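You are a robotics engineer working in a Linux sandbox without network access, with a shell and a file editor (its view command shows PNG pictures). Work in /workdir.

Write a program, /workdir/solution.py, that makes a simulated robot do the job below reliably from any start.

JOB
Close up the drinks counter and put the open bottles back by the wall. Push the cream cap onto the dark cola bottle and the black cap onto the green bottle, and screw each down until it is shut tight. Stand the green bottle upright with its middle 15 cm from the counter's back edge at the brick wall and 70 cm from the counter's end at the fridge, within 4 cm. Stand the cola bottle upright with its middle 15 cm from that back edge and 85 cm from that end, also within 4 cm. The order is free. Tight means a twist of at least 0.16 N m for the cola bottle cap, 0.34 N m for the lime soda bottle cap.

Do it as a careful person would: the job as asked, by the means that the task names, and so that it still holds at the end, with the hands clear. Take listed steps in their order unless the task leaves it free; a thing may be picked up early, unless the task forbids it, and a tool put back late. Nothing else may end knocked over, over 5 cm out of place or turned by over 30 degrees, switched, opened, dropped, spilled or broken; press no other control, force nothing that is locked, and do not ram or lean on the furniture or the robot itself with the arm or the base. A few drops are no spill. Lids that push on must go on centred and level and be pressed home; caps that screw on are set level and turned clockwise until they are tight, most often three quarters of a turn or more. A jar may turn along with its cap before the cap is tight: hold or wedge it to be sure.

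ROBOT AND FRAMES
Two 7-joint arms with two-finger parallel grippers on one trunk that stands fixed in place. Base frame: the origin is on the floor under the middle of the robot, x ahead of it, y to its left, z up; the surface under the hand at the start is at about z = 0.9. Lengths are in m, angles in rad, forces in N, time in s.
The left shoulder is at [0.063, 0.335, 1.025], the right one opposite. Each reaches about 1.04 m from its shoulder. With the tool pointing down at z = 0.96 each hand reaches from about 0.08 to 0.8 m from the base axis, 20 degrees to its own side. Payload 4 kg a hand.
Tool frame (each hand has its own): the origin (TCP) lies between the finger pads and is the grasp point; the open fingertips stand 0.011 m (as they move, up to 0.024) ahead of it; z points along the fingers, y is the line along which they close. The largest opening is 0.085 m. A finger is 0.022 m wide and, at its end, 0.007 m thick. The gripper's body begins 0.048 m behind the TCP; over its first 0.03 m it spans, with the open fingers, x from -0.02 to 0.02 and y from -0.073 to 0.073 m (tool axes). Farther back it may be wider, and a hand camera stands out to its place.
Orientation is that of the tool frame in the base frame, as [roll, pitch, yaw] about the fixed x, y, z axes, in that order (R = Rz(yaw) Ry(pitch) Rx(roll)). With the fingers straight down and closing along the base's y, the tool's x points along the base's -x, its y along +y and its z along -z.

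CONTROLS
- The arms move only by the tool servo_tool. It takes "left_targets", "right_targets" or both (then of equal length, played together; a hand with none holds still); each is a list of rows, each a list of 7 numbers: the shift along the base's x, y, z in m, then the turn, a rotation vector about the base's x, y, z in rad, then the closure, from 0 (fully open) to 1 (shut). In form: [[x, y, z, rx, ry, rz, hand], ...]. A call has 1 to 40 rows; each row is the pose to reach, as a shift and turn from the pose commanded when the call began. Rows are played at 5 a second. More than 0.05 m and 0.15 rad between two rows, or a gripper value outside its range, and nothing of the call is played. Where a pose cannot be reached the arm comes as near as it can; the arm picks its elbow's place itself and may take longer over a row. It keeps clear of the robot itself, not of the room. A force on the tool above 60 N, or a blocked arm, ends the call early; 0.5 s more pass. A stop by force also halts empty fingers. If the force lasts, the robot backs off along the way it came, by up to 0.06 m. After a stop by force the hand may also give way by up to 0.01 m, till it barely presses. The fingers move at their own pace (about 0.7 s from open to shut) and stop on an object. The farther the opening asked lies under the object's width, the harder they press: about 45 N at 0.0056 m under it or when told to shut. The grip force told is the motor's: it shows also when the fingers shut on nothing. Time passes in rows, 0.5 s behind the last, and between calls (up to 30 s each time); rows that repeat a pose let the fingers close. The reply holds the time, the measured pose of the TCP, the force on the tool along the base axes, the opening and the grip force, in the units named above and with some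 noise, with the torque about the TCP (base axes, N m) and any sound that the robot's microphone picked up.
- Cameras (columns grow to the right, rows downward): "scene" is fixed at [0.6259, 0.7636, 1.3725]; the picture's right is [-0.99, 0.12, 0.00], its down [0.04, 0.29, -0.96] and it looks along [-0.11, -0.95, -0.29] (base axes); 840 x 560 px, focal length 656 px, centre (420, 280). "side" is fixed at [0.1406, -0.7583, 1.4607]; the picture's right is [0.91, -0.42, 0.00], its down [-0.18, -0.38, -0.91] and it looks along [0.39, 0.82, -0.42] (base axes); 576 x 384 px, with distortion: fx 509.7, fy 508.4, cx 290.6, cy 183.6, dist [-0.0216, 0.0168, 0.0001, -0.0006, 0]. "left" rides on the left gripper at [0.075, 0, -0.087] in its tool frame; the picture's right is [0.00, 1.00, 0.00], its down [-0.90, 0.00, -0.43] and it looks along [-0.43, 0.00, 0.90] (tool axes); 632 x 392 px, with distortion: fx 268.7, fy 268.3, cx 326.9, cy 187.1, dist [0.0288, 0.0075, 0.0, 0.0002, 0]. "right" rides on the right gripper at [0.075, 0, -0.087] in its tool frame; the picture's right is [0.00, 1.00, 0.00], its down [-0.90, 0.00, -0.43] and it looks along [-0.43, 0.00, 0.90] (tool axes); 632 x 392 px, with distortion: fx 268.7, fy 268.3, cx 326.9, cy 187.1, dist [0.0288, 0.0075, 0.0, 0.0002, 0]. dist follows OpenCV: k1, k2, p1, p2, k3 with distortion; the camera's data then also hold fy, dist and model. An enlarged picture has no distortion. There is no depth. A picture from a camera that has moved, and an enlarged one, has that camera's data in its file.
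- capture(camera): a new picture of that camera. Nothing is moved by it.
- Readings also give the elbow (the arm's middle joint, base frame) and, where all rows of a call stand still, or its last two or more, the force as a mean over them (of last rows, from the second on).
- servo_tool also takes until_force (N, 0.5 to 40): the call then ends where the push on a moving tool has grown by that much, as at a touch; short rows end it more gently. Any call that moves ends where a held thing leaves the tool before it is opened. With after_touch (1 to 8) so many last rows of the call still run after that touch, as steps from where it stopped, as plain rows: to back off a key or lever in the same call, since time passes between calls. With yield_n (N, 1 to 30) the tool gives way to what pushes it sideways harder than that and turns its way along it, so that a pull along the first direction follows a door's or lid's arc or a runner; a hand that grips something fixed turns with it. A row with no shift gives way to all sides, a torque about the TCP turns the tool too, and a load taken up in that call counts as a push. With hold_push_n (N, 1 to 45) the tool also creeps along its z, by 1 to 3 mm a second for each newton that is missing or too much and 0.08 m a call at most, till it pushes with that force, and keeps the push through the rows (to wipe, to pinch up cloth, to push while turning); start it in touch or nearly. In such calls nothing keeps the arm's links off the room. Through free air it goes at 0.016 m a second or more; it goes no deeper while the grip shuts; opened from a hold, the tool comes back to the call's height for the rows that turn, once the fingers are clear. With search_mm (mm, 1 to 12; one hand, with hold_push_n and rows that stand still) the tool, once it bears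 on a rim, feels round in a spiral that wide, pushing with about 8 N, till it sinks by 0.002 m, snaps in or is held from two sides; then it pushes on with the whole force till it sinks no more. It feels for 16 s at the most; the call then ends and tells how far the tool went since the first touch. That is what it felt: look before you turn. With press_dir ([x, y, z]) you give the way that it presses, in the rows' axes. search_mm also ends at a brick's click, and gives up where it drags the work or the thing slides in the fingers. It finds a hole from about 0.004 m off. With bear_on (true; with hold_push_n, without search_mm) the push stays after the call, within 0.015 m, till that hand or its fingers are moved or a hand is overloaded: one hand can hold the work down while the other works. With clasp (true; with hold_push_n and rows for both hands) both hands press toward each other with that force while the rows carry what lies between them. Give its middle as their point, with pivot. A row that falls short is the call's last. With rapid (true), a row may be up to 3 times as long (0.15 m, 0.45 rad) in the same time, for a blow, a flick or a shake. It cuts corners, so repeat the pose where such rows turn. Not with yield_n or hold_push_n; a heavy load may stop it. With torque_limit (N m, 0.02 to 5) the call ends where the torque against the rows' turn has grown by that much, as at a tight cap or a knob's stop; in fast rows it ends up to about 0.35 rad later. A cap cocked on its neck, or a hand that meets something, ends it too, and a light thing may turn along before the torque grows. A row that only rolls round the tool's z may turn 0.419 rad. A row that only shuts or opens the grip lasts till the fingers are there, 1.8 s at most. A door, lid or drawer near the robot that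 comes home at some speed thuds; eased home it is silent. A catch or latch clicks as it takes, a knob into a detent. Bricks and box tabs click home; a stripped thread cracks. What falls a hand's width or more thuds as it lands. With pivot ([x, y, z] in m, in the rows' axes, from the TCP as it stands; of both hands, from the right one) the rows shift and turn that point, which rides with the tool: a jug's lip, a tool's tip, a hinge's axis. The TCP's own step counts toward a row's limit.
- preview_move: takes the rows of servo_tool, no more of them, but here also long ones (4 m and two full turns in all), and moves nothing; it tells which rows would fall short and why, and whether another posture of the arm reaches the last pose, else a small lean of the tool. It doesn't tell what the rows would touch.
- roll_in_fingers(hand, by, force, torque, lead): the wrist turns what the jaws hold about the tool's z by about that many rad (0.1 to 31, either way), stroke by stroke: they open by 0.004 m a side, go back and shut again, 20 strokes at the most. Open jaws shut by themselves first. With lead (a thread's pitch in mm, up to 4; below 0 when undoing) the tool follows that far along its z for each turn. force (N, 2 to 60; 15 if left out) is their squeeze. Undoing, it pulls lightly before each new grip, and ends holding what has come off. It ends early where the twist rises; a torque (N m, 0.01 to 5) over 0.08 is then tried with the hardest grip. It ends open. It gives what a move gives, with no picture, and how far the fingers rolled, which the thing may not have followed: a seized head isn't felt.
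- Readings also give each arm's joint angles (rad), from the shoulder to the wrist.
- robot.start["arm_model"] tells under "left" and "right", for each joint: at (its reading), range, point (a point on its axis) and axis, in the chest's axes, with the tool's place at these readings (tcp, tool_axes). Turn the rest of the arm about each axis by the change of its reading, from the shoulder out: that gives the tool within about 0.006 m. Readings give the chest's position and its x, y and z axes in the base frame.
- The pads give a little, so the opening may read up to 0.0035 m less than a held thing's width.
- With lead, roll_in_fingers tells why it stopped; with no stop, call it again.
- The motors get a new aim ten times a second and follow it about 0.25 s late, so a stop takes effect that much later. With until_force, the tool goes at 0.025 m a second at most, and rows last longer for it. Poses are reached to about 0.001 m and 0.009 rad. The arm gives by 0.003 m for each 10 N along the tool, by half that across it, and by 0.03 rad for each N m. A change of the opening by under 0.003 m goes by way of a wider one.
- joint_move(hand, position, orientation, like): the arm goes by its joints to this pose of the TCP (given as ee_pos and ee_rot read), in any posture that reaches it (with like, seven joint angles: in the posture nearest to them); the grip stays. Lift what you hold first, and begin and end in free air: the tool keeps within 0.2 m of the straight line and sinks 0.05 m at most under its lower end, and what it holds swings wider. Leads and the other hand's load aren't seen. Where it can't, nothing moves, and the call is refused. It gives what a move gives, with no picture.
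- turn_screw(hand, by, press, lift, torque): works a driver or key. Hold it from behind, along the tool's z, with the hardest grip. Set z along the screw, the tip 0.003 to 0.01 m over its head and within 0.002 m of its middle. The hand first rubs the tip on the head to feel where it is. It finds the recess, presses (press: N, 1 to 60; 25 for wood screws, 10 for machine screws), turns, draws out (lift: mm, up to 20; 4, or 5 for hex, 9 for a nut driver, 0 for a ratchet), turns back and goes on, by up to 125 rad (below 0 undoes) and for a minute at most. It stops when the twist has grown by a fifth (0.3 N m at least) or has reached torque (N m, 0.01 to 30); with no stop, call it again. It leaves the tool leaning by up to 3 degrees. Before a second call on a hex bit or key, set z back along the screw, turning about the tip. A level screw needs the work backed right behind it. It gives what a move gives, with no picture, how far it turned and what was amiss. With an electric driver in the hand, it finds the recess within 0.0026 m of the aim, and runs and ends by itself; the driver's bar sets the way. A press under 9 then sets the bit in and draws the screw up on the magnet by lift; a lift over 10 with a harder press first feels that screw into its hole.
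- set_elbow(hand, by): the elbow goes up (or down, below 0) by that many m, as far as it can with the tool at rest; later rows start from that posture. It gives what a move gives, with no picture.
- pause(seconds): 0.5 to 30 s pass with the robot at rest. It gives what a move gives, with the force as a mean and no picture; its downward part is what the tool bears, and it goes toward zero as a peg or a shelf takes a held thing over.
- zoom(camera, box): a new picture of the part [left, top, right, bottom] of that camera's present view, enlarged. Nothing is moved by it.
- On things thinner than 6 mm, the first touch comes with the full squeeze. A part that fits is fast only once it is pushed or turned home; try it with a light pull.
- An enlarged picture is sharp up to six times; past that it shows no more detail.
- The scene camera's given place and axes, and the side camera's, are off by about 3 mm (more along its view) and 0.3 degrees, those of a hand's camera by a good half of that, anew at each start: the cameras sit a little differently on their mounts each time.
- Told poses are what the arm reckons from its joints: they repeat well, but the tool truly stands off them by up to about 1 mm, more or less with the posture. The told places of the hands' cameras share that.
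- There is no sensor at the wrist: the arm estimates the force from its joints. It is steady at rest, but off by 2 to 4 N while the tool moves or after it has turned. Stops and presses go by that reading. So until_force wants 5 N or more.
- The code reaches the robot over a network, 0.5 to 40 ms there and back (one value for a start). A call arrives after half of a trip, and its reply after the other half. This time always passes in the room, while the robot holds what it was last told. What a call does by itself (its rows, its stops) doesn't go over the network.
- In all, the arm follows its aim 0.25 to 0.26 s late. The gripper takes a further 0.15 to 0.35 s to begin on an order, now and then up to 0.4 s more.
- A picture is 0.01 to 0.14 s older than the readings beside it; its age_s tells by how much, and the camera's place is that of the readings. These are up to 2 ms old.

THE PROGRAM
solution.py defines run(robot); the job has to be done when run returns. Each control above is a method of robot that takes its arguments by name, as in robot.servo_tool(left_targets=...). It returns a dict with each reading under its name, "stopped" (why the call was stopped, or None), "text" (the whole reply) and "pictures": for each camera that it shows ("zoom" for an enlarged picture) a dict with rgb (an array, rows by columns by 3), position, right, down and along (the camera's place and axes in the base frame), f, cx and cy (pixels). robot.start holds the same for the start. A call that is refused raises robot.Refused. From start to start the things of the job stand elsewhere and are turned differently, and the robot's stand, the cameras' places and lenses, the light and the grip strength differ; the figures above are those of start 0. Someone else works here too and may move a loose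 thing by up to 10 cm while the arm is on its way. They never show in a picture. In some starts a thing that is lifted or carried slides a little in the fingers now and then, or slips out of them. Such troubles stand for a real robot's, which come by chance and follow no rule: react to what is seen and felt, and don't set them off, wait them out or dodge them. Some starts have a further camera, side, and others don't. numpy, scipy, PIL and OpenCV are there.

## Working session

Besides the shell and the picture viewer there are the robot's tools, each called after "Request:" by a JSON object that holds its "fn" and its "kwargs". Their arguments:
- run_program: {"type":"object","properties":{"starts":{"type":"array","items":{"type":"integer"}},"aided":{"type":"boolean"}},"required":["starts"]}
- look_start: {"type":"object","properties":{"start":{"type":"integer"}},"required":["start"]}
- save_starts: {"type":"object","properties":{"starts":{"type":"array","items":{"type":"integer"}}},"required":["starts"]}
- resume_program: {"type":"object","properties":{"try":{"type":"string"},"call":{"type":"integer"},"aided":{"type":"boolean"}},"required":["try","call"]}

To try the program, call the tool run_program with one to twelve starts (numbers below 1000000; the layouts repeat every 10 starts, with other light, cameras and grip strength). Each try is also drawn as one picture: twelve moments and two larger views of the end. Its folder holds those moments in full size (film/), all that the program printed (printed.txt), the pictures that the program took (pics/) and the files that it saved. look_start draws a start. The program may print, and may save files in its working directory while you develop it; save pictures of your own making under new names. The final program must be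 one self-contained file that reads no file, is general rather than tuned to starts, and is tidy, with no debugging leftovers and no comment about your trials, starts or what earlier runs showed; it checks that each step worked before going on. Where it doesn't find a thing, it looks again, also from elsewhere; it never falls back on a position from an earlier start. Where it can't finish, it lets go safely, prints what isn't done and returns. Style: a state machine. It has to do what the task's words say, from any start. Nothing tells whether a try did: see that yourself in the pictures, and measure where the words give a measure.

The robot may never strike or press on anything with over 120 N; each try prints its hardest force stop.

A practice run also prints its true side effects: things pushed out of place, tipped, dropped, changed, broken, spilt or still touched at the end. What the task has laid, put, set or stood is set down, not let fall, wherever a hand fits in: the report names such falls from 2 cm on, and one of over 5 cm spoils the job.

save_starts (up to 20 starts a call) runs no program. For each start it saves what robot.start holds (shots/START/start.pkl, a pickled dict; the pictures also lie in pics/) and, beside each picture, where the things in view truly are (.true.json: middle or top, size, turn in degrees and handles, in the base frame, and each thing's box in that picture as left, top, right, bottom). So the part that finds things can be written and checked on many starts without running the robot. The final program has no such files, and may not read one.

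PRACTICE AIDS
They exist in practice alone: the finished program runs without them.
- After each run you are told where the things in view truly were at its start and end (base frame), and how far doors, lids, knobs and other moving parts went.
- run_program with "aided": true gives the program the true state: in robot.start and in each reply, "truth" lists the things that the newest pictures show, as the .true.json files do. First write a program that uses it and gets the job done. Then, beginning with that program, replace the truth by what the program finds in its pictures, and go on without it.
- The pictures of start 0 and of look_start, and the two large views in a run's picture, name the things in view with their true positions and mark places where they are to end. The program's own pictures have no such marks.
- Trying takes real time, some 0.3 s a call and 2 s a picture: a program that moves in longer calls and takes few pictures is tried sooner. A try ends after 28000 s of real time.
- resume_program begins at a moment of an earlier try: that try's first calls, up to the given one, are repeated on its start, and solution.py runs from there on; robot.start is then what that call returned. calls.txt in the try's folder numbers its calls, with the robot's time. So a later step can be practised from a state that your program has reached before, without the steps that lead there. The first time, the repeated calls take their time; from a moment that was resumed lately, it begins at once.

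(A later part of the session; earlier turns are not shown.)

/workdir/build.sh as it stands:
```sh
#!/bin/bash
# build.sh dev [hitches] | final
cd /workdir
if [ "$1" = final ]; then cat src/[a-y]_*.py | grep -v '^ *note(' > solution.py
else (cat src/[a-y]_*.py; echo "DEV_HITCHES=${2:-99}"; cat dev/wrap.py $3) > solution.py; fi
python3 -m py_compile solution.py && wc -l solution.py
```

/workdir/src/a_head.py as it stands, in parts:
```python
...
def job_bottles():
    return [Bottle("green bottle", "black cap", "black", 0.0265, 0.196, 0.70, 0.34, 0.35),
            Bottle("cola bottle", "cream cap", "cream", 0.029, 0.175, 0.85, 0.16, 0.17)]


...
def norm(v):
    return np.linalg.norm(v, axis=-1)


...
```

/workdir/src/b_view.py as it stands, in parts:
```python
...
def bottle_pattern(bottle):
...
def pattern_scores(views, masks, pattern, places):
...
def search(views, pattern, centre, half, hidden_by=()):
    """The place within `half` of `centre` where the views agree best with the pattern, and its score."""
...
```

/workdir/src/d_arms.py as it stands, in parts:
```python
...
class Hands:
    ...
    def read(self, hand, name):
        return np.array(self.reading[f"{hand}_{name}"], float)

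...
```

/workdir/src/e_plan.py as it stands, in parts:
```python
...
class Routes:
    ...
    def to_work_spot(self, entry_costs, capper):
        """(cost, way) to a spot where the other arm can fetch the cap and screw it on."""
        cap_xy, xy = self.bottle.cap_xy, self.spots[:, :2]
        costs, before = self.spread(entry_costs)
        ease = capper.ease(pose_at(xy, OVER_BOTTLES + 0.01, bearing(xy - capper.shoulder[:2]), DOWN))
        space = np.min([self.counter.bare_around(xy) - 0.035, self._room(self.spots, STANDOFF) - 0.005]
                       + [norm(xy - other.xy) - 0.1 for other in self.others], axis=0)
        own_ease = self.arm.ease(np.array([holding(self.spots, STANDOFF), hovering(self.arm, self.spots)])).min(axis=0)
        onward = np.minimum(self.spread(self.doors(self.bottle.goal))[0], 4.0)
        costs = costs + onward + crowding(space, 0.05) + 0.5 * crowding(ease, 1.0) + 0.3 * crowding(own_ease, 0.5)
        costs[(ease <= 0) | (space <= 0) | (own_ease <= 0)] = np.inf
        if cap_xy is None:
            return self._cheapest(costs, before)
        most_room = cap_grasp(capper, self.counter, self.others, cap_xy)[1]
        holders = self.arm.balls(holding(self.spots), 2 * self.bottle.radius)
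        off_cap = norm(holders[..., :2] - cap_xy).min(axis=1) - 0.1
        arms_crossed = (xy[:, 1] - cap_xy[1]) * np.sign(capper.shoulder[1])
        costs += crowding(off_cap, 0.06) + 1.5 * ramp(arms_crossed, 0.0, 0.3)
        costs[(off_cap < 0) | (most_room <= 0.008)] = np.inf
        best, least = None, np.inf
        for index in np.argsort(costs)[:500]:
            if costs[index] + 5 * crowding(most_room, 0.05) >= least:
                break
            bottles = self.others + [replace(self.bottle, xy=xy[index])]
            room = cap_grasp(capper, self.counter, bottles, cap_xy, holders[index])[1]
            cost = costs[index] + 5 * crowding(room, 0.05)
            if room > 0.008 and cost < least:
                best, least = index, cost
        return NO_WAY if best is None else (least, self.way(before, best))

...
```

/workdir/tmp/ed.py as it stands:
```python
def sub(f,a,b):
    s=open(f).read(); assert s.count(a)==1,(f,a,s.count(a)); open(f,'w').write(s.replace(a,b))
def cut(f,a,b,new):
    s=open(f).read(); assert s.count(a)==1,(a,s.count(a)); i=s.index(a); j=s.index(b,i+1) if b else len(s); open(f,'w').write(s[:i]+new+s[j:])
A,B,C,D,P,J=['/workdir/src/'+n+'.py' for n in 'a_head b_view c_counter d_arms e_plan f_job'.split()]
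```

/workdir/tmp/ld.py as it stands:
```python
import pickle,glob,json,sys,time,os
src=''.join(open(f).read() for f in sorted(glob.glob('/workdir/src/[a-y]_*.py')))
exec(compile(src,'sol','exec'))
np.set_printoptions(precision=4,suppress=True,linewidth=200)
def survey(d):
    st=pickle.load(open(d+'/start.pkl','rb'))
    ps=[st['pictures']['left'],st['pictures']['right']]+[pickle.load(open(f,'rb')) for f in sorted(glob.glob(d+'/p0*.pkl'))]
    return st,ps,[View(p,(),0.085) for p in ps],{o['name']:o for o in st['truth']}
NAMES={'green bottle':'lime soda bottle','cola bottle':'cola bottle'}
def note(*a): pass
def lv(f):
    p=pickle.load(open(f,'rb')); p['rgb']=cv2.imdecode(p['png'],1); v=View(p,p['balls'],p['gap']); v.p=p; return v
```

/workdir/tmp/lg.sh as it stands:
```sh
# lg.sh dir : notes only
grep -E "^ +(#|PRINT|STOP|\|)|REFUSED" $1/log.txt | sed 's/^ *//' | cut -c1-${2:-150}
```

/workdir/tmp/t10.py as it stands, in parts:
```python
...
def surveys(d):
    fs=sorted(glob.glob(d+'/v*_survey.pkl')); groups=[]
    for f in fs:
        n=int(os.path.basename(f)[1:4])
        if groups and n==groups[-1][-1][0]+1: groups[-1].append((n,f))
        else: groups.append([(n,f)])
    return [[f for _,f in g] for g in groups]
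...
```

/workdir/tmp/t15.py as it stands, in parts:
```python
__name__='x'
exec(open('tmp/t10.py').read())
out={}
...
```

```bash
cd /workdir; python3 - <<'E'
exec(open('/workdir/tmp/ed.py').read())
sub(P,'''        for index in np.argsort(costs)[:500]:
''','''        ranked = np.argsort(costs)
        for index in np.append(ranked[:100], ranked[100:10000:13]):
''')
E
cat > tmp/t16.py <<'E'
__name__='x'
exec(open('tmp/t10.py').read())
for d,k in (('runs/012_start7',0),('runs/012_start6',1),('runs/012_start3',1)):
    vs=[lv(f) for f in surveys(d)[1][:6]]; tr=vs[-1].p['truth']; b=job_bottles()[k]; b.cap_on=tr[NAMES[b.name]+' cap']['centre'][2]>1
    xy,s=search(vs,bottle_pattern(b),(0.6,0),0.6); pat=bottle_pattern(b); print(d,s)
    for t in pat.tests:
        f=lambda V: float(pattern_scores(V,[v.open for v in V],replace(pat,tests=[(t[0],t[1],1e-9,t[3])]),xy[None])[0].round(2))
        print(t[:3],f(vs),[f([v]) for v in vs])
E
python3 tmp/t16.py; python3 tmp/t7.py | tail -6
```

```text
runs/012_start7 0.3740711794184705
('green', True, 0.0) 0.8 [0.6, 0.94, 0.83, 0.6, 0.52, 0.6]
('green', True, 0.3) 0.6 [0.6, 0.6, 0.6, 0.6, 0.6, 0.6]
('green', True, 0.5) 0.9 [0.6, 0.96, 0.96, 0.6, 0.96, 0.64]
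('green', False, 0.2) 0.97 [0.6, 0.96, 0.9, 0.6, 0.96, 0.9]
('green', False, 0.5) 0.99 [0.6, 0.96, 0.96, 0.93, 0.96, 0.96]
('green', False, 0.5) 0.98 [0.6, 0.6, 0.6, 0.6, 0.96, 0.96]
('black', True, 0.4) 0.55 [0.6, 0.6, 0.6, 0.6, 0.62, 0.5]
runs/012_start6 0.3281930464619211
('black', True, 0.0) 0.9 [0.6, 0.82, 0.6, 0.6, 0.6, 0.95]
('dim', True, 0.3) 0.76 [0.6, 0.47, 0.83, 0.6, 0.78, 0.96]
('dim', True, 0.6) 0.82 [0.6, 0.53, 0.94, 0.6, 0.6, 0.96]
('by teal', True, 0.4) 0.28 [0.6, 0.16, 0.6, 0.6, 0.6, 0.43]
('by cream', True, 0.5) 0.78 [0.6, 0.72, 0.6, 0.6, 0.6, 0.83]
('black', False, 0.0) 0.98 [0.6, 0.96, 0.6, 0.6, 0.6, 0.96]
('black', False, 0.6) 0.99 [0.6, 0.96, 0.96, 0.6, 0.93, 0.96]
runs/012_start3 0.35361819686928614
('black', True, 0.0) 0.8 [0.6, 0.6, 0.6, 0.8, 0.6, 0.6]
('dim', True, 0.3) 0.98 [0.6, 0.6, 0.95, 0.6, 0.96, 0.6]
('dim', True, 0.6) 0.98 [0.6, 0.6, 0.96, 0.6, 0.96, 0.6]
('by teal', True, 0.4) 0.6 [0.6, 0.6, 0.6, 0.6, 0.6, 0.6]
('by cream', True, 0.5) 0.96 [0.6, 0.6, 0.6, 0.96, 0.6, 0.6]
('black', False, 0.0) 0.93 [0.6, 0.6, 0.8, 0.9, 0.8, 0.6]
('black', False, 0.6) 0.98 [0.6, 0.6, 0.96, 0.6, 0.96, 0.6]
('cream', True, 0.4) 0.69 [0.6, 0.6, 0.6, 0.69, 0.6, 0.6]
7 [('gree', 'left', 1.12)] 2.0
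7 [] 1.5
8 [('gree', 'left', 0.65), ('cola', 'right', 4.45)] 3.1
8 [('cola', 'left', 2.7), ('cola', 'right', 0.88)] 1.4
9 [('gree', 'left', 4.1), ('gree', 'right', 11.24), ('cola', 'right', 1.39)] 3.1
9 [('gree', 'left', 0.82)] 2.0
```

```bash
cd /workdir; sed -i 's/0.70, 0.34, 0.35)/0.70, 0.34, 0.22)/' src/a_head.py; ./build.sh dev 6
```

```text
1369 solution.py
```

Request:
{"fn": "run_program", "kwargs": {"starts": [10,11,12,13,14,15,16,17,18,19], "aided": true}}

```text
start 10: the program ran to its end; ended at 417 s after 189 calls; force stops 0; side effects: none; picture: runs/013_start10/film.png
truly, at the start (base frame, m): cola bottle middle [0.54, 0.111, 0.987], turned 59.0 degrees; lime soda bottle middle [0.599, -0.095, 0.998], turned 37.0 degrees; counter top [0.61, 0.137, 0.9], turned -90.0 degrees; cola bottle cap middle [0.41, 0.09, 0.907], turned -90.0 degrees; lime soda bottle cap middle [0.41, -0.27, 0.907], turned -90.0 degrees; stirrer tub lid middle [0.579, -0.311, 0.904], turned -90.0 degrees
truly, at the end (base frame, m): cola bottle middle [0.905, 0.023, 0.987], turned -9.0 degrees; lime soda bottle middle [0.904, -0.127, 0.998], turned 45.0 degrees; counter top [0.61, 0.137, 0.9], turned -90.0 degrees; coffee jar lid middle [0.8, 0.335, 1.053], turned -90.0 degrees; mug middle [0.65, 0.35, 0.947], turned -110.0 degrees; stirrer tub lid middle [0.579, -0.311, 0.904], turned -90.0 degrees; coffee jar middle [0.8, 0.335, 0.981], turned -90.0 degrees; cola bottle cap middle [0.905, 0.023, 1.071], turned 171.0 degrees; coffee stirrer middle [0.718, -0.383, 0.958], turned 105.0 degrees; coffee stirrer middle [0.715, -0.392, 0.958], turned 126.0 degrees; paper cup middle [0.55, 0.48, 0.956], turned -90.0 degrees; coffee stirrer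 middle [0.71, -0.405, 0.96], turned 160.0 degrees; coffee stirrer middle [0.728, -0.372, 0.958], turned 84.0 degrees; coffee stirrer middle [0.714, -0.403, 0.959], turned 136.0 degrees; coffee stirrer middle [0.725, -0.382, 0.956], turned 110.0 degrees; coffee stirrer middle [0.722, -0.389, 0.957], turned 133.0 degrees
truly, parts that move: kettle lid turns from 0 (shut) to 82 (open) degrees: -0 at the start, -0 to -0 on the way, -0 at the end; kettle switch turns from 0 (shut) to 14 (open) degrees: 0 at the start, 0 to 0 on the way, 0 at the end; top wide unit drawer slides from 0 (shut) to 685 (open) mm: 0 at the start, 0 to 0 on the way, 0 at the end; second wide unit drawer slides from 0 (shut) to 685 (open) mm: 0 at the start, 0 to 0 on the way, 0 at the end

start 11: the program ran to its end; ended at 493 s after 230 calls; force stops 0; side effects: none; picture: runs/013_start11/film.png
truly, at the start (base frame, m): cola bottle middle [0.525, 0.186, 0.987], turned -92.0 degrees; lime soda bottle middle [0.496, 0.085, 0.998], turned 103.0 degrees; counter top [0.61, 0.137, 0.9], turned -90.0 degrees; lime soda bottle cap middle [0.41, -0.099, 0.907], turned -90.0 degrees; cola bottle cap middle [0.41, 0.261, 0.907], turned -90.0 degrees; stirrer tub lid middle [0.579, -0.311, 0.904], turned -90.0 degrees; paper cup middle [0.55, 0.48, 0.956], turned -90.0 degrees
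truly, at the end (base frame, m): cola bottle middle [0.905, 0.033, 0.987], turned -100.0 degrees; lime soda bottle middle [0.901, -0.121, 0.998], turned 122.0 degrees; counter top [0.61, 0.137, 0.9], turned -90.0 degrees; stirrer tub lid middle [0.579, -0.311, 0.904], turned -90.0 degrees; lime soda bottle cap middle [0.901, -0.121, 1.092], turned 75.0 degrees; coffee stirrer middle [0.741, -0.362, 0.959], turned 52.0 degrees; coffee stirrer middle [0.728, -0.372, 0.958], turned 84.0 degrees; coffee stirrer middle [0.74, -0.365, 0.959], turned 58.0 degrees; coffee stirrer middle [0.718, -0.383, 0.958], turned 105.0 degrees; mug middle [0.65, 0.35, 0.947], turned -110.0 degrees; coffee stirrer middle [0.736, -0.373, 0.956], turned 93.0 degrees; coffee stirrer middle [0.725, -0.382, 0.956], turned 110.0 degrees; coffee stirrer middle [0.715, -0.392, 0.958], turned 126.0 degrees; coffee stirrer middle [0.731, -0.382, 0.955], turned 113.0 degrees; coffee stirrer middle [0.757, -0.365, 0.958], turned 28.0 degrees; coffee stirrer middle [0.71, -0.405, 0.96], turned 160.0 degrees
truly, parts that move: top wide unit drawer slides from 0 (shut) to 685 (open) mm: 0 at the start, 0 to 0 on the way, 0 at the end; second wide unit drawer slides from 0 (shut) to 685 (open) mm: 0 at the start, 0 to 0 on the way, 0 at the end; kettle switch turns from 0 (shut) to 14 (open) degrees: 0 at the start, 0 to 0 on the way, 0 at the end; kettle lid turns from 0 (shut) to 82 (open) degrees: -0 at the start, -0 to -0 on the way, -0 at the end

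start 12: the program ran to its end; ended at 515 s after 241 calls; force stops 0; side effects: none; picture: runs/013_start12/film.png
truly, at the start (base frame, m): cola bottle middle [0.285, -0.159, 0.987], turned 67.0 degrees; lime soda bottle middle [0.402, -0.277, 0.998], turned 120.0 degrees; counter top [0.61, 0.087, 0.9], turned -90.0 degrees; cola bottle cap middle [0.328, 0.1, 0.907], turned -90.0 degrees; lime soda bottle cap middle [0.328, -0.26, 0.907], turned -90.0 degrees; mug middle [0.65, 0.3, 0.947], turned -110.0 degrees; coffee jar lid middle [0.8, 0.285, 1.053], turned -90.0 degrees
truly, at the end (base frame, m): cola bottle middle [0.895, -0.017, 0.987], turned 147.0 degrees; lime soda bottle middle [0.898, -0.165, 0.998], turned -148.0 degrees; counter top [0.61, 0.087, 0.9], turned -90.0 degrees; coffee jar lid middle [0.8, 0.285, 1.053], turned -90.0 degrees; mug middle [0.65, 0.3, 0.947], turned -110.0 degrees; coffee jar middle [0.8, 0.285, 0.981], turned -90.0 degrees; stirrer tub lid middle [0.579, -0.361, 0.904], turned -90.0 degrees; paper cup middle [0.55, 0.43, 0.956], turned -90.0 degrees; cola bottle cap middle [0.895, -0.017, 1.071], turned 32.0 degrees; coffee stirrer middle [0.718, -0.433, 0.958], turned 105.0 degrees; coffee stirrer middle [0.728, -0.422, 0.958], turned 84.0 degrees; coffee stirrer middle [0.715, -0.442, 0.958], turned 126.0 degrees; coffee stirrer middle [0.741, -0.412, 0.959], turned 52.0 degrees; coffee stirrer middle [0.74, -0.415, 0.959], turned 58.0 degrees; coffee stirrer middle [0.71, -0.455, 0.96], turned 160.0 degrees; coffee stirrer middle [0.725, -0.432, 0.956], turned 110.0 degrees
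truly, parts that move: kettle lid turns from 0 (shut) to 82 (open) degrees: -0 at the start, -0 to -0 on the way, -0 at the end; outlet reset button slides from 0 (shut) to 2 (open) mm: 0 at the start, 0 to 0 on the way, 0 at the end; outlet test button slides from 0 (shut) to 2 (open) mm: 0 at the start, 0 to 0 on the way, 0 at the end

start 13: the program ran to its end; ended at 415 s after 194 calls; force stops 0; side effects: none; picture: runs/013_start13/film.png
truly, at the start (base frame, m): cola bottle middle [0.491, 0.109, 0.987], turned 138.0 degrees; lime soda bottle middle [0.673, 0.061, 0.998], turned 42.0 degrees; counter top [0.66, 0.137, 0.9], turned -90.0 degrees; lime soda bottle cap middle [0.46, -0.094, 0.907], turned -90.0 degrees; cola bottle cap middle [0.46, 0.266, 0.907], turned -90.0 degrees
truly, at the end (base frame, m): cola bottle middle [0.952, 0.024, 0.987], turned 106.0 degrees; lime soda bottle middle [0.951, -0.127, 0.998], turned 68.0 degrees; counter top [0.66, 0.137, 0.9], turned -90.0 degrees; stirrer tub lid middle [0.629, -0.311, 0.904], turned -90.0 degrees; coffee stirrer middle [0.778, -0.372, 0.958], turned 84.0 degrees; coffee stirrer middle [0.768, -0.383, 0.958], turned 105.0 degrees; coffee stirrer middle [0.791, -0.362, 0.959], turned 52.0 degrees; coffee stirrer middle [0.79, -0.365, 0.959], turned 58.0 degrees; coffee stirrer middle [0.765, -0.392, 0.958], turned 126.0 degrees; coffee stirrer middle [0.775, -0.383, 0.956], turned 110.0 degrees; coffee stirrer middle [0.786, -0.373, 0.956], turned 93.0 degrees; lime soda bottle cap middle [0.951, -0.127, 1.092], turned 87.0 degrees; paper cup middle [0.6, 0.48, 0.956], turned -90.0 degrees; coffee stirrer middle [0.772, -0.389, 0.957], turned 133.0 degrees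; coffee stirrer middle [0.792, -0.37, 0.956], turned 45.0 degrees; coffee stirrer middle [0.76, -0.405, 0.96], turned 160.0 degrees
truly, parts that move: kettle switch turns from 0 (shut) to 14 (open) degrees: 0 at the start, 0 to 0 on the way, 0 at the end; kettle lid turns from 0 (shut) to 82 (open) degrees: -0 at the start, -0 to -0 on the way, -0 at the end
carry: the left hand fell short of its pose

start 14: the program ran to its end; ended at 606 s after 259 calls; force stops 0; side effects: none; picture: runs/013_start14/film.png
truly, at the start (base frame, m): cola bottle middle [0.366, 0.096, 0.987], turned -27.0 degrees; lime soda bottle middle [0.667, 0.078, 0.998], turned -17.0 degrees; counter top [0.61, 0.087, 0.9], turned -90.0 degrees; lime soda bottle cap middle [0.41, -0.16, 0.907], turned -90.0 degrees; cola bottle cap middle [0.41, 0.2, 0.907], turned -90.0 degrees; paper cup middle [0.55, 0.43, 0.956], turned -90.0 degrees; mug middle [0.65, 0.3, 0.947], turned -110.0 degrees; stirrer tub lid middle [0.579, -0.361, 0.904], turned -90.0 degrees
truly, at the end (base frame, m): cola bottle middle [0.904, -0.023, 0.987], turned -97.0 degrees; lime soda bottle middle [0.912, -0.176, 0.998], turned 139.0 degrees; counter top [0.61, 0.087, 0.9], turned -90.0 degrees; coffee jar lid middle [0.8, 0.285, 1.053], turned -90.0 degrees; mug middle [0.65, 0.3, 0.947], turned -110.0 degrees; coffee jar middle [0.8, 0.285, 0.981], turned -90.0 degrees; stirrer tub lid middle [0.579, -0.361, 0.904], turned -90.0 degrees; paper cup middle [0.55, 0.43, 0.956], turned -90.0 degrees; cola bottle cap middle [0.904, -0.023, 1.071], turned -75.0 degrees; coffee stirrer middle [0.718, -0.433, 0.958], turned 105.0 degrees; coffee stirrer middle [0.728, -0.422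, 0.958], turned 84.0 degrees; coffee stirrer middle [0.715, -0.442, 0.958], turned 126.0 degrees; coffee stirrer middle [0.741, -0.412, 0.959], turned 52.0 degrees; coffee stirrer middle [0.74, -0.415, 0.959], turned 58.0 degrees; coffee stirrer middle [0.71, -0.455, 0.96], turned 160.0 degrees; coffee stirrer middle [0.725, -0.432, 0.956], turned 110.0 degrees
truly, parts that move: second wide unit drawer slides from 0 (shut) to 685 (open) mm: 0 at the start, 0 to 0 on the way, 0 at the end; kettle switch turns from 0 (shut) to 14 (open) degrees: 0 at the start, 0 to 0 on the way, 0 at the end; kettle lid turns from 0 (shut) to 82 (open) degrees: -0 at the start, -0 to -0 on the way, -0 at the end
tighten: the right hand fell short of its pose

start 15: the program ran to its end; ended at 406 s after 187 calls; force stops 0; side effects: none; picture: runs/013_start15/film.png
truly, at the start (base frame, m): cola bottle middle [0.545, -0.027, 0.987], turned -152.0 degrees; lime soda bottle middle [0.397, -0.304, 0.998], turned 64.0 degrees; counter top [0.61, 0.137, 0.9], turned -90.0 degrees; lime soda bottle cap middle [0.329, -0.21, 0.907], turned -90.0 degrees; cola bottle cap middle [0.329, 0.15, 0.907], turned -90.0 degrees; stirrer tub lid middle [0.579, -0.311, 0.904], turned -90.0 degrees
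truly, at the end (base frame, m): cola bottle middle [0.903, 0.028, 0.987], turned -144.0 degrees; lime soda bottle middle [0.901, -0.122, 0.998], turned 108.0 degrees; counter top [0.61, 0.137, 0.9], turned -90.0 degrees; coffee jar lid middle [0.8, 0.335, 1.053], turned -90.0 degrees; mug middle [0.65, 0.35, 0.947], turned -110.0 degrees; stirrer tub lid middle [0.579, -0.311, 0.904], turned -90.0 degrees; coffee jar middle [0.8, 0.335, 0.981], turned -90.0 degrees; cola bottle cap middle [0.903, 0.028, 1.071], turned -50.0 degrees; coffee stirrer middle [0.718, -0.383, 0.958], turned 105.0 degrees; coffee stirrer middle [0.715, -0.392, 0.958], turned 126.0 degrees; coffee stirrer middle [0.71, -0.405, 0.96], turned 160.0 degrees; coffee stirrer middle [0.728, -0.372, 0.958], turned 84.0 degrees; coffee stirrer middle [0.714, -0.403, 0.959], turned 136.0 degrees; coffee stirrer middle [0.725, -0.382, 0.956], turned 110.0 degrees; coffee stirrer middle [0.722, -0.389, 0.957], turned 133.0 degrees; coffee stirrer middle [0.74, -0.365, 0.959], turned 58.0 degrees
truly, parts that move: kettle lid turns from 0 (shut) to 82 (open) degrees: -0 at the start, -0 to -0 on the way, -0 at the end; kettle switch turns from 0 (shut) to 14 (open) degrees: 0 at the start, 0 to 0 on the way, 0 at the end; top wide unit drawer slides from 0 (shut) to 685 (open) mm: 0 at the start, 0 to 0 on the way, 0 at the end; second wide unit drawer slides from 0 (shut) to 685 (open) mm: 0 at the start, 0 to 0 on the way, 0 at the end; outlet test button slides from 0 (shut) to 2 (open) mm: 0 at the start, 0 to 0 on the way, 0 at the end

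start 16: the program ran to its end; ended at 538 s after 253 calls; force stops 0; side effects: none; picture: runs/013_start16/film.png
truly, at the start (base frame, m): cola bottle middle [0.641, 0.153, 0.987], turned -71.0 degrees; lime soda bottle middle [0.408, -0.005, 0.998], turned -56.0 degrees; counter top [0.61, 0.237, 0.9], turned -90.0 degrees; lime soda bottle cap middle [0.41, -0.164, 0.907], turned -90.0 degrees; cola bottle cap middle [0.41, 0.196, 0.907], turned -90.0 degrees; stirrer tub lid middle [0.579, -0.211, 0.904], turned -90.0 degrees
truly, at the end (base frame, m): cola bottle middle [0.905, 0.126, 0.987], turned -2.0 degrees; lime soda bottle middle [0.909, -0.025, 0.998], turned 31.0 degrees; counter top [0.61, 0.237, 0.9], turned -90.0 degrees; stirrer tub lid middle [0.579, -0.211, 0.904], turned -90.0 degrees; coffee stirrer middle [0.718, -0.283, 0.958], turned 105.0 degrees; coffee stirrer middle [0.728, -0.272, 0.958], turned 84.0 degrees; coffee stirrer middle [0.715, -0.292, 0.958], turned 126.0 degrees; coffee stirrer middle [0.71, -0.305, 0.96], turned 160.0 degrees; coffee stirrer middle [0.74, -0.265, 0.959], turned 58.0 degrees; coffee stirrer middle [0.741, -0.262, 0.959], turned 52.0 degrees; coffee stirrer middle [0.725, -0.282, 0.956], turned 110.0 degrees; coffee stirrer middle [0.722, -0.289, 0.957], turned 133.0 degrees; coffee stirrer middle [0.714, -0.303, 0.959], turned 136.0 degrees; coffee stirrer middle [0.736, -0.273, 0.956], turned 93.0 degrees; coffee stirrer middle [0.72, -0.299, 0.957], turned 144.0 degrees; coffee stirrer middle [0.742, -0.27, 0.956], turned 45.0 degrees
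truly, parts that move: front dispenser knob turns from 0 (shut) to 165 (open) degrees: 0 at the start, 0 to 0 on the way, 0 at the end; top wide unit drawer slides from 0 (shut) to 685 (open) mm: 0 at the start, 0 to 0 on the way, 0 at the end; second wide unit drawer slides from 0 (shut) to 685 (open) mm: 0 at the start, 0 to 0 on the way, 0 at the end
fetch_cap: the left hand was stopped: stopped in row 15 (left hand): the held thing left the tool; the commanded pose is now the measured one

start 17: the program ran to its end; ended at 491 s after 229 calls; force stops 0; side effects: none; picture: runs/013_start17/film.png
truly, at the start (base frame, m): cola bottle middle [0.394, -0.026, 0.987], turned -146.0 degrees; lime soda bottle middle [0.425, -0.207, 0.998], turned -78.0 degrees; counter top [0.61, 0.137, 0.9], turned -90.0 degrees; lime soda bottle cap middle [0.362, -0.21, 0.907], turned -90.0 degrees; cola bottle cap middle [0.362, 0.15, 0.907], turned -90.0 degrees; stirrer tub lid middle [0.579, -0.311, 0.904], turned -90.0 degrees
truly, at the end (base frame, m): cola bottle middle [0.889, 0.032, 0.987], turned -144.0 degrees; lime soda bottle middle [0.89, -0.119, 0.998], turned 2.0 degrees; counter top [0.61, 0.137, 0.9], turned -90.0 degrees; coffee jar lid middle [0.8, 0.335, 1.053], turned -90.0 degrees; mug middle [0.65, 0.35, 0.947], turned -110.0 degrees; stirrer tub lid middle [0.579, -0.311, 0.904], turned -90.0 degrees; cola bottle cap middle [0.889, 0.032, 1.071], turned -65.0 degrees; coffee jar middle [0.8, 0.335, 0.981], turned -90.0 degrees; coffee stirrer middle [0.718, -0.383, 0.958], turned 105.0 degrees; coffee stirrer middle [0.715, -0.392, 0.958], turned 126.0 degrees; paper cup middle [0.55, 0.48, 0.956], turned -90.0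 degrees; coffee stirrer middle [0.71, -0.405, 0.96], turned 160.0 degrees; coffee stirrer middle [0.728, -0.372, 0.958], turned 84.0 degrees; coffee stirrer middle [0.714, -0.403, 0.959], turned 136.0 degrees; coffee stirrer middle [0.725, -0.382, 0.956], turned 110.0 degrees; coffee stirrer middle [0.722, -0.389, 0.957], turned 133.0 degrees
truly, parts that move: kettle lid turns from 0 (shut) to 82 (open) degrees: -0 at the start, -0 to -0 on the way, -0 at the end; kettle switch turns from 0 (shut) to 14 (open) degrees: 0 at the start, 0 to 0 on the way, 0 at the end; top wide unit drawer slides from 0 (shut) to 685 (open) mm: 0 at the start, 0 to 0 on the way, 0 at the end; second wide unit drawer slides from 0 (shut) to 685 (open) mm: 0 at the start, 0 to 0 on the way, 0 at the end

start 18: the program ran to its end; ended at 406 s after 189 calls; force stops 0; side effects: none; picture: runs/013_start18/film.png
truly, at the start (base frame, m): cola bottle middle [0.635, 0.024, 0.987], turned 79.0 degrees; lime soda bottle middle [0.516, -0.025, 0.998], turned 92.0 degrees; counter top [0.61, 0.087, 0.9], turned -90.0 degrees; cola bottle cap middle [0.348, 0.1, 0.907], turned -90.0 degrees; lime soda bottle cap middle [0.348, -0.26, 0.907], turned -90.0 degrees; paper cup middle [0.55, 0.43, 0.956], turned -90.0 degrees; mug middle [0.65, 0.3, 0.947], turned -110.0 degrees; stirrer tub lid middle [0.579, -0.361, 0.904], turned -90.0 degrees
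truly, at the end (base frame, m): cola bottle middle [0.895, -0.02, 0.987], turned 17.0 degrees; lime soda bottle middle [0.889, -0.169, 0.998], turned 92.0 degrees; counter top [0.61, 0.087, 0.9], turned -90.0 degrees; coffee jar lid middle [0.8, 0.285, 1.053], turned -90.0 degrees; mug middle [0.65, 0.3, 0.947], turned -110.0 degrees; coffee jar middle [0.8, 0.285, 0.981], turned -90.0 degrees; stirrer tub lid middle [0.579, -0.361, 0.904], turned -90.0 degrees; paper cup middle [0.55, 0.43, 0.956], turned -90.0 degrees; cola bottle cap middle [0.895, -0.02, 1.071], turned -78.0 degrees; coffee stirrer middle [0.718, -0.433, 0.958], turned 105.0 degrees; coffee stirrer middle [0.728, -0.422, 0.958], turned 84.0 degrees; coffee stirrer middle [0.715, -0.442, 0.958], turned 126.0 degrees; coffee stirrer middle [0.741, -0.412, 0.959], turned 52.0 degrees; coffee stirrer middle [0.74, -0.415, 0.959], turned 58.0 degrees; coffee stirrer middle [0.71, -0.455, 0.96], turned 160.0 degrees; coffee stirrer middle [0.725, -0.432, 0.956], turned 110.0 degrees
truly, parts that move: kettle lid turns from 0 (shut) to 82 (open) degrees: -0 at the start, -0 to -0 on the way, -0 at the end; kettle switch turns from 0 (shut) to 14 (open) degrees: 0 at the start, 0 to 0 on the way, 0 at the end; outlet test button slides from 0 (shut) to 2 (open) mm: 0 at the start, 0 to 0 on the way, 0 at the end; outlet reset button slides from 0 (shut) to 2 (open) mm: 0 at the start, 0 to 0 on the way, 0 at the end

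start 19: the program ran to its end; ended at 404 s after 187 calls; force stops 0; side effects: none; picture: runs/013_start19/film.png
truly, at the start (base frame, m): cola bottle middle [0.518, 0.062, 0.987], turned -165.0 degrees; lime soda bottle middle [0.635, 0.037, 0.998], turned 14.0 degrees; counter top [0.61, 0.187, 0.9], turned -90.0 degrees; lime soda bottle cap middle [0.41, -0.195, 0.907], turned -90.0 degrees; cola bottle cap middle [0.41, 0.165, 0.907], turned -90.0 degrees; stirrer tub lid middle [0.579, -0.261, 0.904], turned -90.0 degrees
truly, at the end (base frame, m): cola bottle middle [0.885, 0.081, 0.987], turned -128.0 degrees; lime soda bottle middle [0.884, -0.066, 0.998], turned 83.0 degrees; counter top [0.61, 0.187, 0.9], turned -90.0 degrees; stirrer tub lid middle [0.579, -0.261, 0.904], turned -90.0 degrees; coffee stirrer middle [0.728, -0.322, 0.958], turned 84.0 degrees; coffee stirrer middle [0.718, -0.333, 0.958], turned 105.0 degrees; coffee stirrer middle [0.741, -0.312, 0.959], turned 52.0 degrees; coffee stirrer middle [0.74, -0.315, 0.959], turned 58.0 degrees; coffee stirrer middle [0.715, -0.342, 0.958], turned 126.0 degrees; coffee stirrer middle [0.725, -0.332, 0.956], turned 110.0 degrees; lime soda bottle cap middle [0.884, -0.066, 1.092], turned 111.0 degrees; coffee stirrer middle [0.736, -0.323, 0.956], turned 93.0 degrees; coffee stirrer middle [0.722, -0.339, 0.957], turned 133.0 degrees; coffee stirrer middle [0.71, -0.355, 0.96], turned 160.0 degrees; coffee stirrer middle [0.742, -0.32, 0.956], turned 45.0 degrees; coffee stirrer middle [0.746, -0.317, 0.957], turned 58.0 degrees
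truly, parts that move: top wide unit drawer slides from 0 (shut) to 685 (open) mm: 0 at the start, 0 to 0 on the way, 0 at the end; second wide unit drawer slides from 0 (shut) to 685 (open) mm: 0 at the start, 0 to 0 on the way, 0 at the end; kettle lid turns from 0 (shut) to 82 (open) degrees: -0 at the start, -0 to -0 on the way, -0 at the end
```

```bash
cd /workdir; cat > tmp/sm.sh <<'E'
for d in "$@"; do echo -n "${d#runs/}: "; bash tmp/lg.sh $d 110 | grep -E "twist|PRINT|sunk|searched|slide|edges|thud|crack|click|sound" | sed 's/# //; s/ True//; s/0\.00/./g; s/  */ /g' | tr '\n' ';' | cut -c1-900; echo; done
E
bash tmp/sm.sh runs/013_*; grep -h "^ *|" runs/013_*/log.txt | sed 's/[-0-9.]\+/N/g' | sort | uniq -c
```

```text
013_start10: edges [1.056 .5] -0.832;slide [0. .03 0. ];sunk .86;twist 0.965 0.3503;slide [.08 0. 0. ];sunk .82;twist 0.97 0.6485;

013_start11: edges [ 1.052 -.5] -0.816;slide [ .05 -.02 .1 ];sunk .85;twist 0.745 0.6697;slide [-.03 -.01 0. ];sunk .85;twist 1.02 0.499;

013_start12: edges [1.046 0.01 ] -0.876;slide [ .22 -.01 .1 ];sunk .77;twist 0.645 0.4792;slide [ .08 -0. 0. ];sunk .85;twist 0.16 0.4725;twist 0.26 0.3478;twist 0.61 0.1574;

013_start13: edges [1.102 0. ] -0.828;slide [.03 .01 0. ];sunk .83;twist 0.775 0.6309;slide [-.12 -.01 -.1 ];sunk -.01;searched .8;twist 0.53 0.6159;twist 0.745 0.3506;PRINT carry: the left hand fell short of its pose;

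013_start14: edges [1.054 0. ] -0.872;slide [.1 .01 .1 ];sunk .79;twist 0.39 -0.1361;slide [-.05 -.01 -.1 ];sunk -.02;searched .82;twist 0.525 -0.668;twist 0.525 -2.1517;PRINT tighten: the right hand fell short of its pose;twist 0.675 -0.2993;

013_start15: edges [1.05 .5] -0.826;slide [-.03 -.07 0. ];sunk .84;twist 0.85 0.38;slide [ .09 -.01 0. ];sunk .81;twist 0.665 0.5171;

013_start16: edges [1.056 0. ] -0.724;slide [-.06 -.06 0. ];sunk .93;twist 0.535 0.5541;twist 0.635 0.4113;| heard: thud;PRINT fetch_cap: the left hand was stopped: stopped in row 15 (left hand): the held thing left the tool; the c;slide [.03 .16 0. ];sunk 0.0;searched .8;twist 0.615 0.5854;

013_start17: edges [ 1.04 -.5] -0.814;slide [-.09 .01 .2 ];sunk .88;twist 0.925 0.3399;slide [ .07 -.03 0. ];sunk -.01;searched .84;twist 0.765 0.6904;

013_start18: edges [1.04 0. ] -0.87;slide [ .15 -.17 .1 ];sunk .86;twist 0.85 0.2642;slide [ .05 -.03 .1 ];sunk .88;twist 0.395 0.6746;

013_start19: edges [1.034 .5] -0.772;slide [ .06 -0. .1 ];sunk .76;twist 0.745 0.6583;slide [-.06 .01 0. ];sunk .91;twist 0.705 0.6062;

      1       | heard: thud
      1       | the left tool went since the first touch: [N, N, N]
      3       | the right tool went since the first touch: [N, N, N]
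```

```bash
cd /workdir; grep -B5 -A8 "PRINT carry" runs/013_start13/log.txt | cut -c1-200; echo; grep -B7 -A3 "PRINT tighten" runs/013_start14/log.txt | cut -c1-200; echo; grep -B12 -A8 "PRINT fetch" runs/013_start16/log.txt | cut -c1-200;  grep -A70 "PRINT fetch" runs/013_start16/log.txt | grep -E "cap"
```

```text
      T lime soda bottle [0.374, 0.06, 1.011] yaw 8.0 tilt 0
      T lime soda bottle cap [0.374, 0.06, 1.105] yaw 28.0 tilt 0
173 t=368.3 carry/glide L [0.9522, -0.1279, 0.9739] F[-0.1, 1.9, -4.1] M[-0.33, -0.5, -0.24] gap 0.0519 28.8N el [0.41 0.13 1.14]
      T lime soda bottle [0.951, -0.127, 1.001] yaw 68.0 tilt 1
      T lime soda bottle cap [0.952, -0.128, 1.095] yaw 87.0 tilt 1
      PRINT carry: the left hand fell short of its pose
174 t=372.3 let_go/swing R [0.1995, -0.5604, 1.2401] F[0.2, 0.2, 3.7] M[-0.27, -0.11, -0.1] gap 0.0445 0.1N el [ 0.04 -0.31  1.44]
      T lime soda bottle [0.951, -0.127, 0.998] yaw 68.0 tilt 1
      T lime soda bottle cap [0.952, -0.128, 1.092] yaw 87.0 tilt 1
175 t=377.6 let_go/stand_bottle/feel_down L [0.9526, -0.1278, 0.9709] F[-0.3, -0.6, 0.4] M[-0.04, 0.06, 0.27] gap 0.0519 28.8N el [0.42 0.13 1.13]
      STOP stopped in row 24 (left hand): the force on the tool changed by as much as was asked; the commanded pose now lies on the row's line, as far along as the tool got
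      T lime soda bottle [0.951, -0.127, 0.998] yaw 68.0 tilt 0
      T lime soda bottle cap [0.951, -0.127, 1.092] yaw 87.0 tilt 0
176 t=379.8 let_go/stand_bottle/grip L [0.9525, -0.128, 0.9649] F[-0.2, -0.6, -0.5] M[-0.11, 0.0, 0.07] gap 0.0616 0.1N el [0.42 0.13 1.13]

166 t=393.3 tighten/grip R [0.4255, -0.0014, 1.087] F[-1.9, 2.9, -6.4] M[-0.62, 0.03, -0.33] gap 0.044 0.1N el [ 0.18 -0.2   1.41]
      T lime soda bottle [0.426, -0.002, 0.998] yaw -101.0 tilt 0
      T lime soda bottle cap [0.426, -0.002, 1.092] yaw 15.0 tilt 0
167 t=395.3 tighten/felt_twist
      # twist 0.525 -2.1517
168 t=400.4 tighten/wind_up/glide R [0.4258, -0.0047, 1.0974] F[-1.9, 3.1, -6.9] M[-0.72, 0.17, -0.31] gap 0.044 0.0N el [ 0.22 -0.25  1.4 ]
169 t=401.4 tighten/wind_up/glide R [0.4261, -0.0045, 1.0977] F[-3.1, 2.0, -7.2] M[-0.46, -0.1, -0.22] gap 0.044 0.0N el [ 0.22 -0.25  1.4 ]
      PRINT tighten: the right hand fell short of its pose
170 t=402.3 let_go/grip R [0.426, -0.0045, 1.0977] F[-2.7, 2.2, -7.3] M[-0.49, -0.04, -0.21] gap 0.044 0.0N el [ 0.22 -0.25  1.4 ]
171 t=403.8 let_go/glide R [0.4256, -0.0039, 1.1506] F[-3.1, 0.6, -7.8] M[-0.35, -0.12, -0.19] gap 0.044 0.0N el [ 0.23 -0.24  1.4 ]
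172 t=408.4 let_go/swing R [0.1992, -0.5602, 1.2401] F[-3.2, 4.4, -7.9] M[-0.78, -0.12, -0.29] gap 0.044 0.1N el [ 0.04 -0.31  1.44]

138 t=290.9 fetch_cap/glide L [0.4101, 0.1964, 0.9248] F[-1.8, 1.3, 1.0] M[-0.09, -0.44, 0.22] gap 0.0564 0.0N el [0.16 0.26 1.42]
139 t=292.4 fetch_cap/grip L [0.41, 0.1964, 0.9248] F[-1.6, 1.6, 1.1] M[-0.13, -0.38, 0.22] gap 0.0316 32.9N el [0.16 0.26 1.42]
      T cola bottle cap [0.41, 0.196, 0.908] yaw -90.0 tilt 0
140 t=None fetch_cap/cap_in_fingers/look
      view 40
141 t=294.9 fetch_cap/glide L [0.41, 0.1969, 0.9606] F[-0.7, 2.0, 0.7] M[-0.18, -0.21, 0.36] gap 0.0316 33.1N el [0.15 0.27 1.43]
      T cola bottle cap [0.41, 0.197, 0.943] yaw -90.0 tilt 1
142 t=298.6 fetch_cap/glide L [0.4759, 0.0252, 1.1496] F[-1.4, 0.2, -0.3] M[0.05, -0.39, 0.27] gap 0.0 26.6N el [0.22 0.19 1.39]
      STOP stopped in row 15 (left hand): the held thing left the tool; the commanded pose is now the measured one
      | heard: thud
      T cola bottle [0.48, 0.016, 0.988] yaw -69.0 tilt 0
      T cola bottle cap [0.447, 0.081, 0.907] yaw -84.0 tilt 0
      PRINT fetch_cap: the left hand was stopped: stopped in row 15 (left hand): the held thing left the tool; the commanded pose is now the measured one
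143 t=300.1 let_go/grip L [0.4759, 0.0255, 1.15] F[-2.4, 0.8, 0.6] M[0.07, -0.56, 0.35] gap 0.0444 0.0N el [0.22 0.19 1.39]
      T cola bottle [0.48, 0.016, 0.987] yaw -69.0 tilt 0
144 t=301.2 let_go/glide L [0.4759, 0.0255, 1.15] F[-2.6, 0.8, 0.3] M[0.08, -0.58, 0.37] gap 0.0444 0.0N el [0.22 0.19 1.39]
145 t=310.9 let_go/swing L [0.2, 0.5599, 1.2401] F[-0.7, -0.7, -0.3] M[0.14, -0.34, 0.19] gap 0.0444 0.0N el [0.04 0.31 1.44]
146 t=312.3 let_go/stand_bottle/feel_down R [0.4859, 0.0165, 0.9698] F[-0.2, 0.1, 0.4] M[0.06, 0.03, -0.04] gap 0.0556 32.4N el [ 0.18 -0.05  1.32]
      STOP stopped in row 5 (right hand): the force on the tool changed by as much as was asked; the commanded pose now lies on the row's line, as far along as the tool got
147 t=313.6 let_go/stand_bottle/grip R [0.4859, 0.0165, 0.9698] F[0.2, 0.5, -0.5] M[-0.02, -0.09, -0.12] gap 0.066 0.0N el [ 0.18 -0.05  1.32]
148 t=314.9 let_go/grip R [0.4859, 0.0165, 0.9699] F[0.1, 0.7, -0.6] M[-0.04, -0.03, -0.17] gap 0.0852 0.0N el [ 0.18 -0.05  1.32]
      PRINT fetch_cap: the left hand was stopped: stopped in row 15 (left hand): the held thing left the tool; the commanded pose is now the measured one
      # survey cream cap [0.4455 0.0856] 0.7462 ERRmm [-1.5  4.6]
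      # follow cream cap [0.5564 0.0489] 0.0952 ERRmm [109.4 -32.1]
```

```bash
cd /workdir; cat > tmp/mv.py <<'E'
import sys,re,numpy as np
for d in sys.argv[1:]:
    last={}; st=''
    for l in open(d+'/log.txt'):
        if l[0].isdigit(): st=l.split()[0]+' '+l.split()[2]
        m=re.match(r' +T (.*) (\[.*\]) yaw (\S+) tilt (\S+)',l)
        if m:
            p=np.array(eval(m[2])); n=m[1]
            if (n in last and np.linalg.norm(p-last[n])>0.006 and not re.search('carry|fetch_cap/glide|set_cap|stand_b',st)) or (n not in last and 'bottle' not in n) or float(m[4])>3 or (n in last and 'fetch_cap' in st and np.linalg.norm(p-last[n])>0.006 and p[2]<0.92): print(d[5:],st,n,last.get(n),p,'tilt',m[4])
            last[n]=p
E
python3 tmp/mv.py runs/01[123]_*; head -3 runs/013_start14/calls.txt; sed -n '160,169p' runs/013_start14/calls.txt | cut -c1-200; grep -E "^1(5[0-9]|6[0-6]) .* R " runs/013_start14/log.txt | cut -c1-150
```

```text
011_start0 90 screw lime soda bottle cap [ 0.519 -0.113  1.104] [ 0.519 -0.114  1.095] tilt 0
011_start0 234 let_go/glide cola bottle cap [0.56  0.193 1.082] [0.482 0.137 1.133] tilt 0
011_start0 235 let_go/glide cola bottle cap [0.482 0.137 1.133] [0.41  0.09  0.928] tilt 1
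011_start0 236 let_go/feel_down cola bottle cap [0.41  0.09  0.928] [0.41  0.09  0.908] tilt 0
011_start3 94 let_go/glide cola bottle cap [0.489 0.09  1.074] [0.46  0.267 0.935] tilt 0
011_start3 95 let_go/feel_down cola bottle cap [0.46  0.267 0.935] [0.46  0.266 0.914] tilt 0
011_start3 96 let_go/grip cola bottle cap [0.46  0.266 0.914] [0.462 0.258 0.907] tilt 0
011_start3 157 let_go/glide cola bottle cap [0.489 0.091 1.082] [0.461 0.259 0.928] tilt 0
011_start3 158 let_go/feel_down cola bottle cap [0.461 0.259 0.928] [0.461 0.259 0.908] tilt 0
012_start8 67 let_go/glide lime soda bottle cap [ 0.5   -0.105  1.103] [ 0.406 -0.201  1.128] tilt 1
012_start8 68 let_go/glide lime soda bottle cap [ 0.406 -0.201  1.128] [ 0.349 -0.26   0.926] tilt 0
012_start8 69 let_go/feel_down lime soda bottle cap [ 0.349 -0.26   0.926] [ 0.349 -0.26   0.909] tilt 0
013_start12 181 carry/glide cola bottle [ 0.527 -0.041  0.99 ] [ 0.893 -0.015  0.99 ] tilt 16
013_start12 181 carry/glide cola bottle cap [ 0.527 -0.041  1.073] [ 0.915 -0.022  1.07 ] tilt 16
013_start12 183 carry/stand_bottle/grip cola bottle [ 0.893 -0.015  0.99 ] [ 0.877 -0.01   0.989] tilt 5
013_start12 183 carry/stand_bottle/grip cola bottle cap [ 0.915 -0.022  1.07 ] [ 0.885 -0.011  1.072] tilt 5
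013_start12 184 let_go/swing cola bottle cap [ 0.885 -0.011  1.072] [ 0.884 -0.012  1.072] tilt 5
013_start12 185 let_go/grip cola bottle [ 0.877 -0.01   0.989] [ 0.878 -0.011  0.989] tilt 5
013_start12 185 let_go/grip cola bottle cap [ 0.884 -0.012  1.072] [ 0.885 -0.013  1.072] tilt 5
013_start12 186 let_go/glide cola bottle [ 0.878 -0.011  0.989] [ 0.87  -0.008  0.987] tilt 0
013_start12 186 let_go/glide cola bottle cap [ 0.885 -0.013  1.072] [ 0.87  -0.008  1.071] tilt 0
013_start16 142 fetch_cap/glide cola bottle cap [0.41  0.197 0.943] [0.447 0.081 0.907] tilt 0
1 1.0 s servo_tool
2 10.0 s joint_move
3 10.0 s capture
160 371.1 s servo_tool
161 373.1 s pause
162 374.4 s servo_tool
163 388.1 s servo_tool
164 389.4 s servo_tool
165 391.4 s pause
166 393.3 s servo_tool
167 395.3 s pause
168 400.4 s servo_tool
169 401.4 s servo_tool
150 t=331.1 set_cap/grip R [0.4252, -0.0028, 1.1126] F[-1.1, 1.4, -4.0] M[-0.32, 0.05, -0.1] gap 0.0445 0.0N el [ 0.24 -0.26  1.4 ]
151 t=333.6 run_down/wind_up/glide R [0.4265, -0.0053, 1.0999] F[0.7, -0.6, -0.2] M[0.01, 0.11, -0.08] gap 0.0445 0.1N el [ 0.27 -0.27  1.39]
152 t=335.4 run_down/grip R [0.4258, -0.0038, 1.0995] F[0.5, 1.5, -0.4] M[0.26, 0.38, -0.11] gap 0.0311 11.6N el [ 0.27 -0.27  1.39]
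153 t=343.9 run_down/turn_cap R [0.4268, -0.0044, 1.0886] F[-4.4, 3.2, 2.5] M[-0.74, -0.11, 0.18] gap 0.0308 12.5N el [ 0.19 -0.21  1.41]
154 t=345.8 run_down/grip R [0.4267, -0.0046, 1.0887] F[-4.1, 3.0, -7.5] M[-0.64, -0.22, -0.26] gap 0.044 0.2N el [ 0.19 -0.21  1.41]
155 t=350.3 tighten/wind_up/glide R [0.4256, -0.0036, 1.0998] F[-1.9, 3.1, -7.9] M[-0.69, 0.0, -0.26] gap 0.044 0.0N el [ 0.22 -0.25  1.4 ]
156 t=352.3 tighten/grip R [0.4255, -0.0036, 1.0998] F[-3.0, 2.7, -7.6] M[-0.56, -0.12, -0.2] gap 0.0311 29.5N el [ 0.22 -0.25  1.4 ]
157 t=366.1 tighten/turn_cap R [0.4251, -0.0023, 1.0944] F[-4.0, 3.8, 5.2] M[-0.68, -0.05, 0.52] gap 0.0308 28.9N el [ 0.2  -0.23  1.41]
158 t=367.4 tighten/turn_cap R [0.4252, -0.0024, 1.094] F[-4.9, 3.4, 5.8] M[-0.76, -0.04, 0.44] gap 0.0311 29.6N el [ 0.2  -0.22  1.41]
160 t=371.1 tighten/grip R [0.4252, -0.0022, 1.094] F[-4.2, 2.9, -8.2] M[-0.73, -0.27, -0.22] gap 0.044 0.0N el [ 0.2  -0.22  1.41]
162 t=374.4 tighten/grip R [0.4252, -0.0021, 1.0941] F[-4.9, 3.9, -8.0] M[-0.82, -0.28, -0.19] gap 0.0311 29.8N el [ 0.2  -0.22  1.41]
163 t=388.1 tighten/turn_cap R [0.4256, -0.0013, 1.0873] F[-4.3, 0.8, 6.4] M[-0.62, 0.0, 0.31] gap 0.0311 29.4N el [ 0.18 -0.2   1.41]
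164 t=389.4 tighten/turn_cap R [0.4255, -0.0014, 1.0869] F[-4.5, 1.7, 5.9] M[-0.64, -0.05, 0.34] gap 0.0308 29.8N el [ 0.18 -0.2   1.41]
166 t=393.3 tighten/grip R [0.4255, -0.0014, 1.087] F[-1.9, 2.9, -6.4] M[-0.62, 0.03, -0.33] gap 0.044 0.1N el [ 0.18 -0.2   1.41]
```

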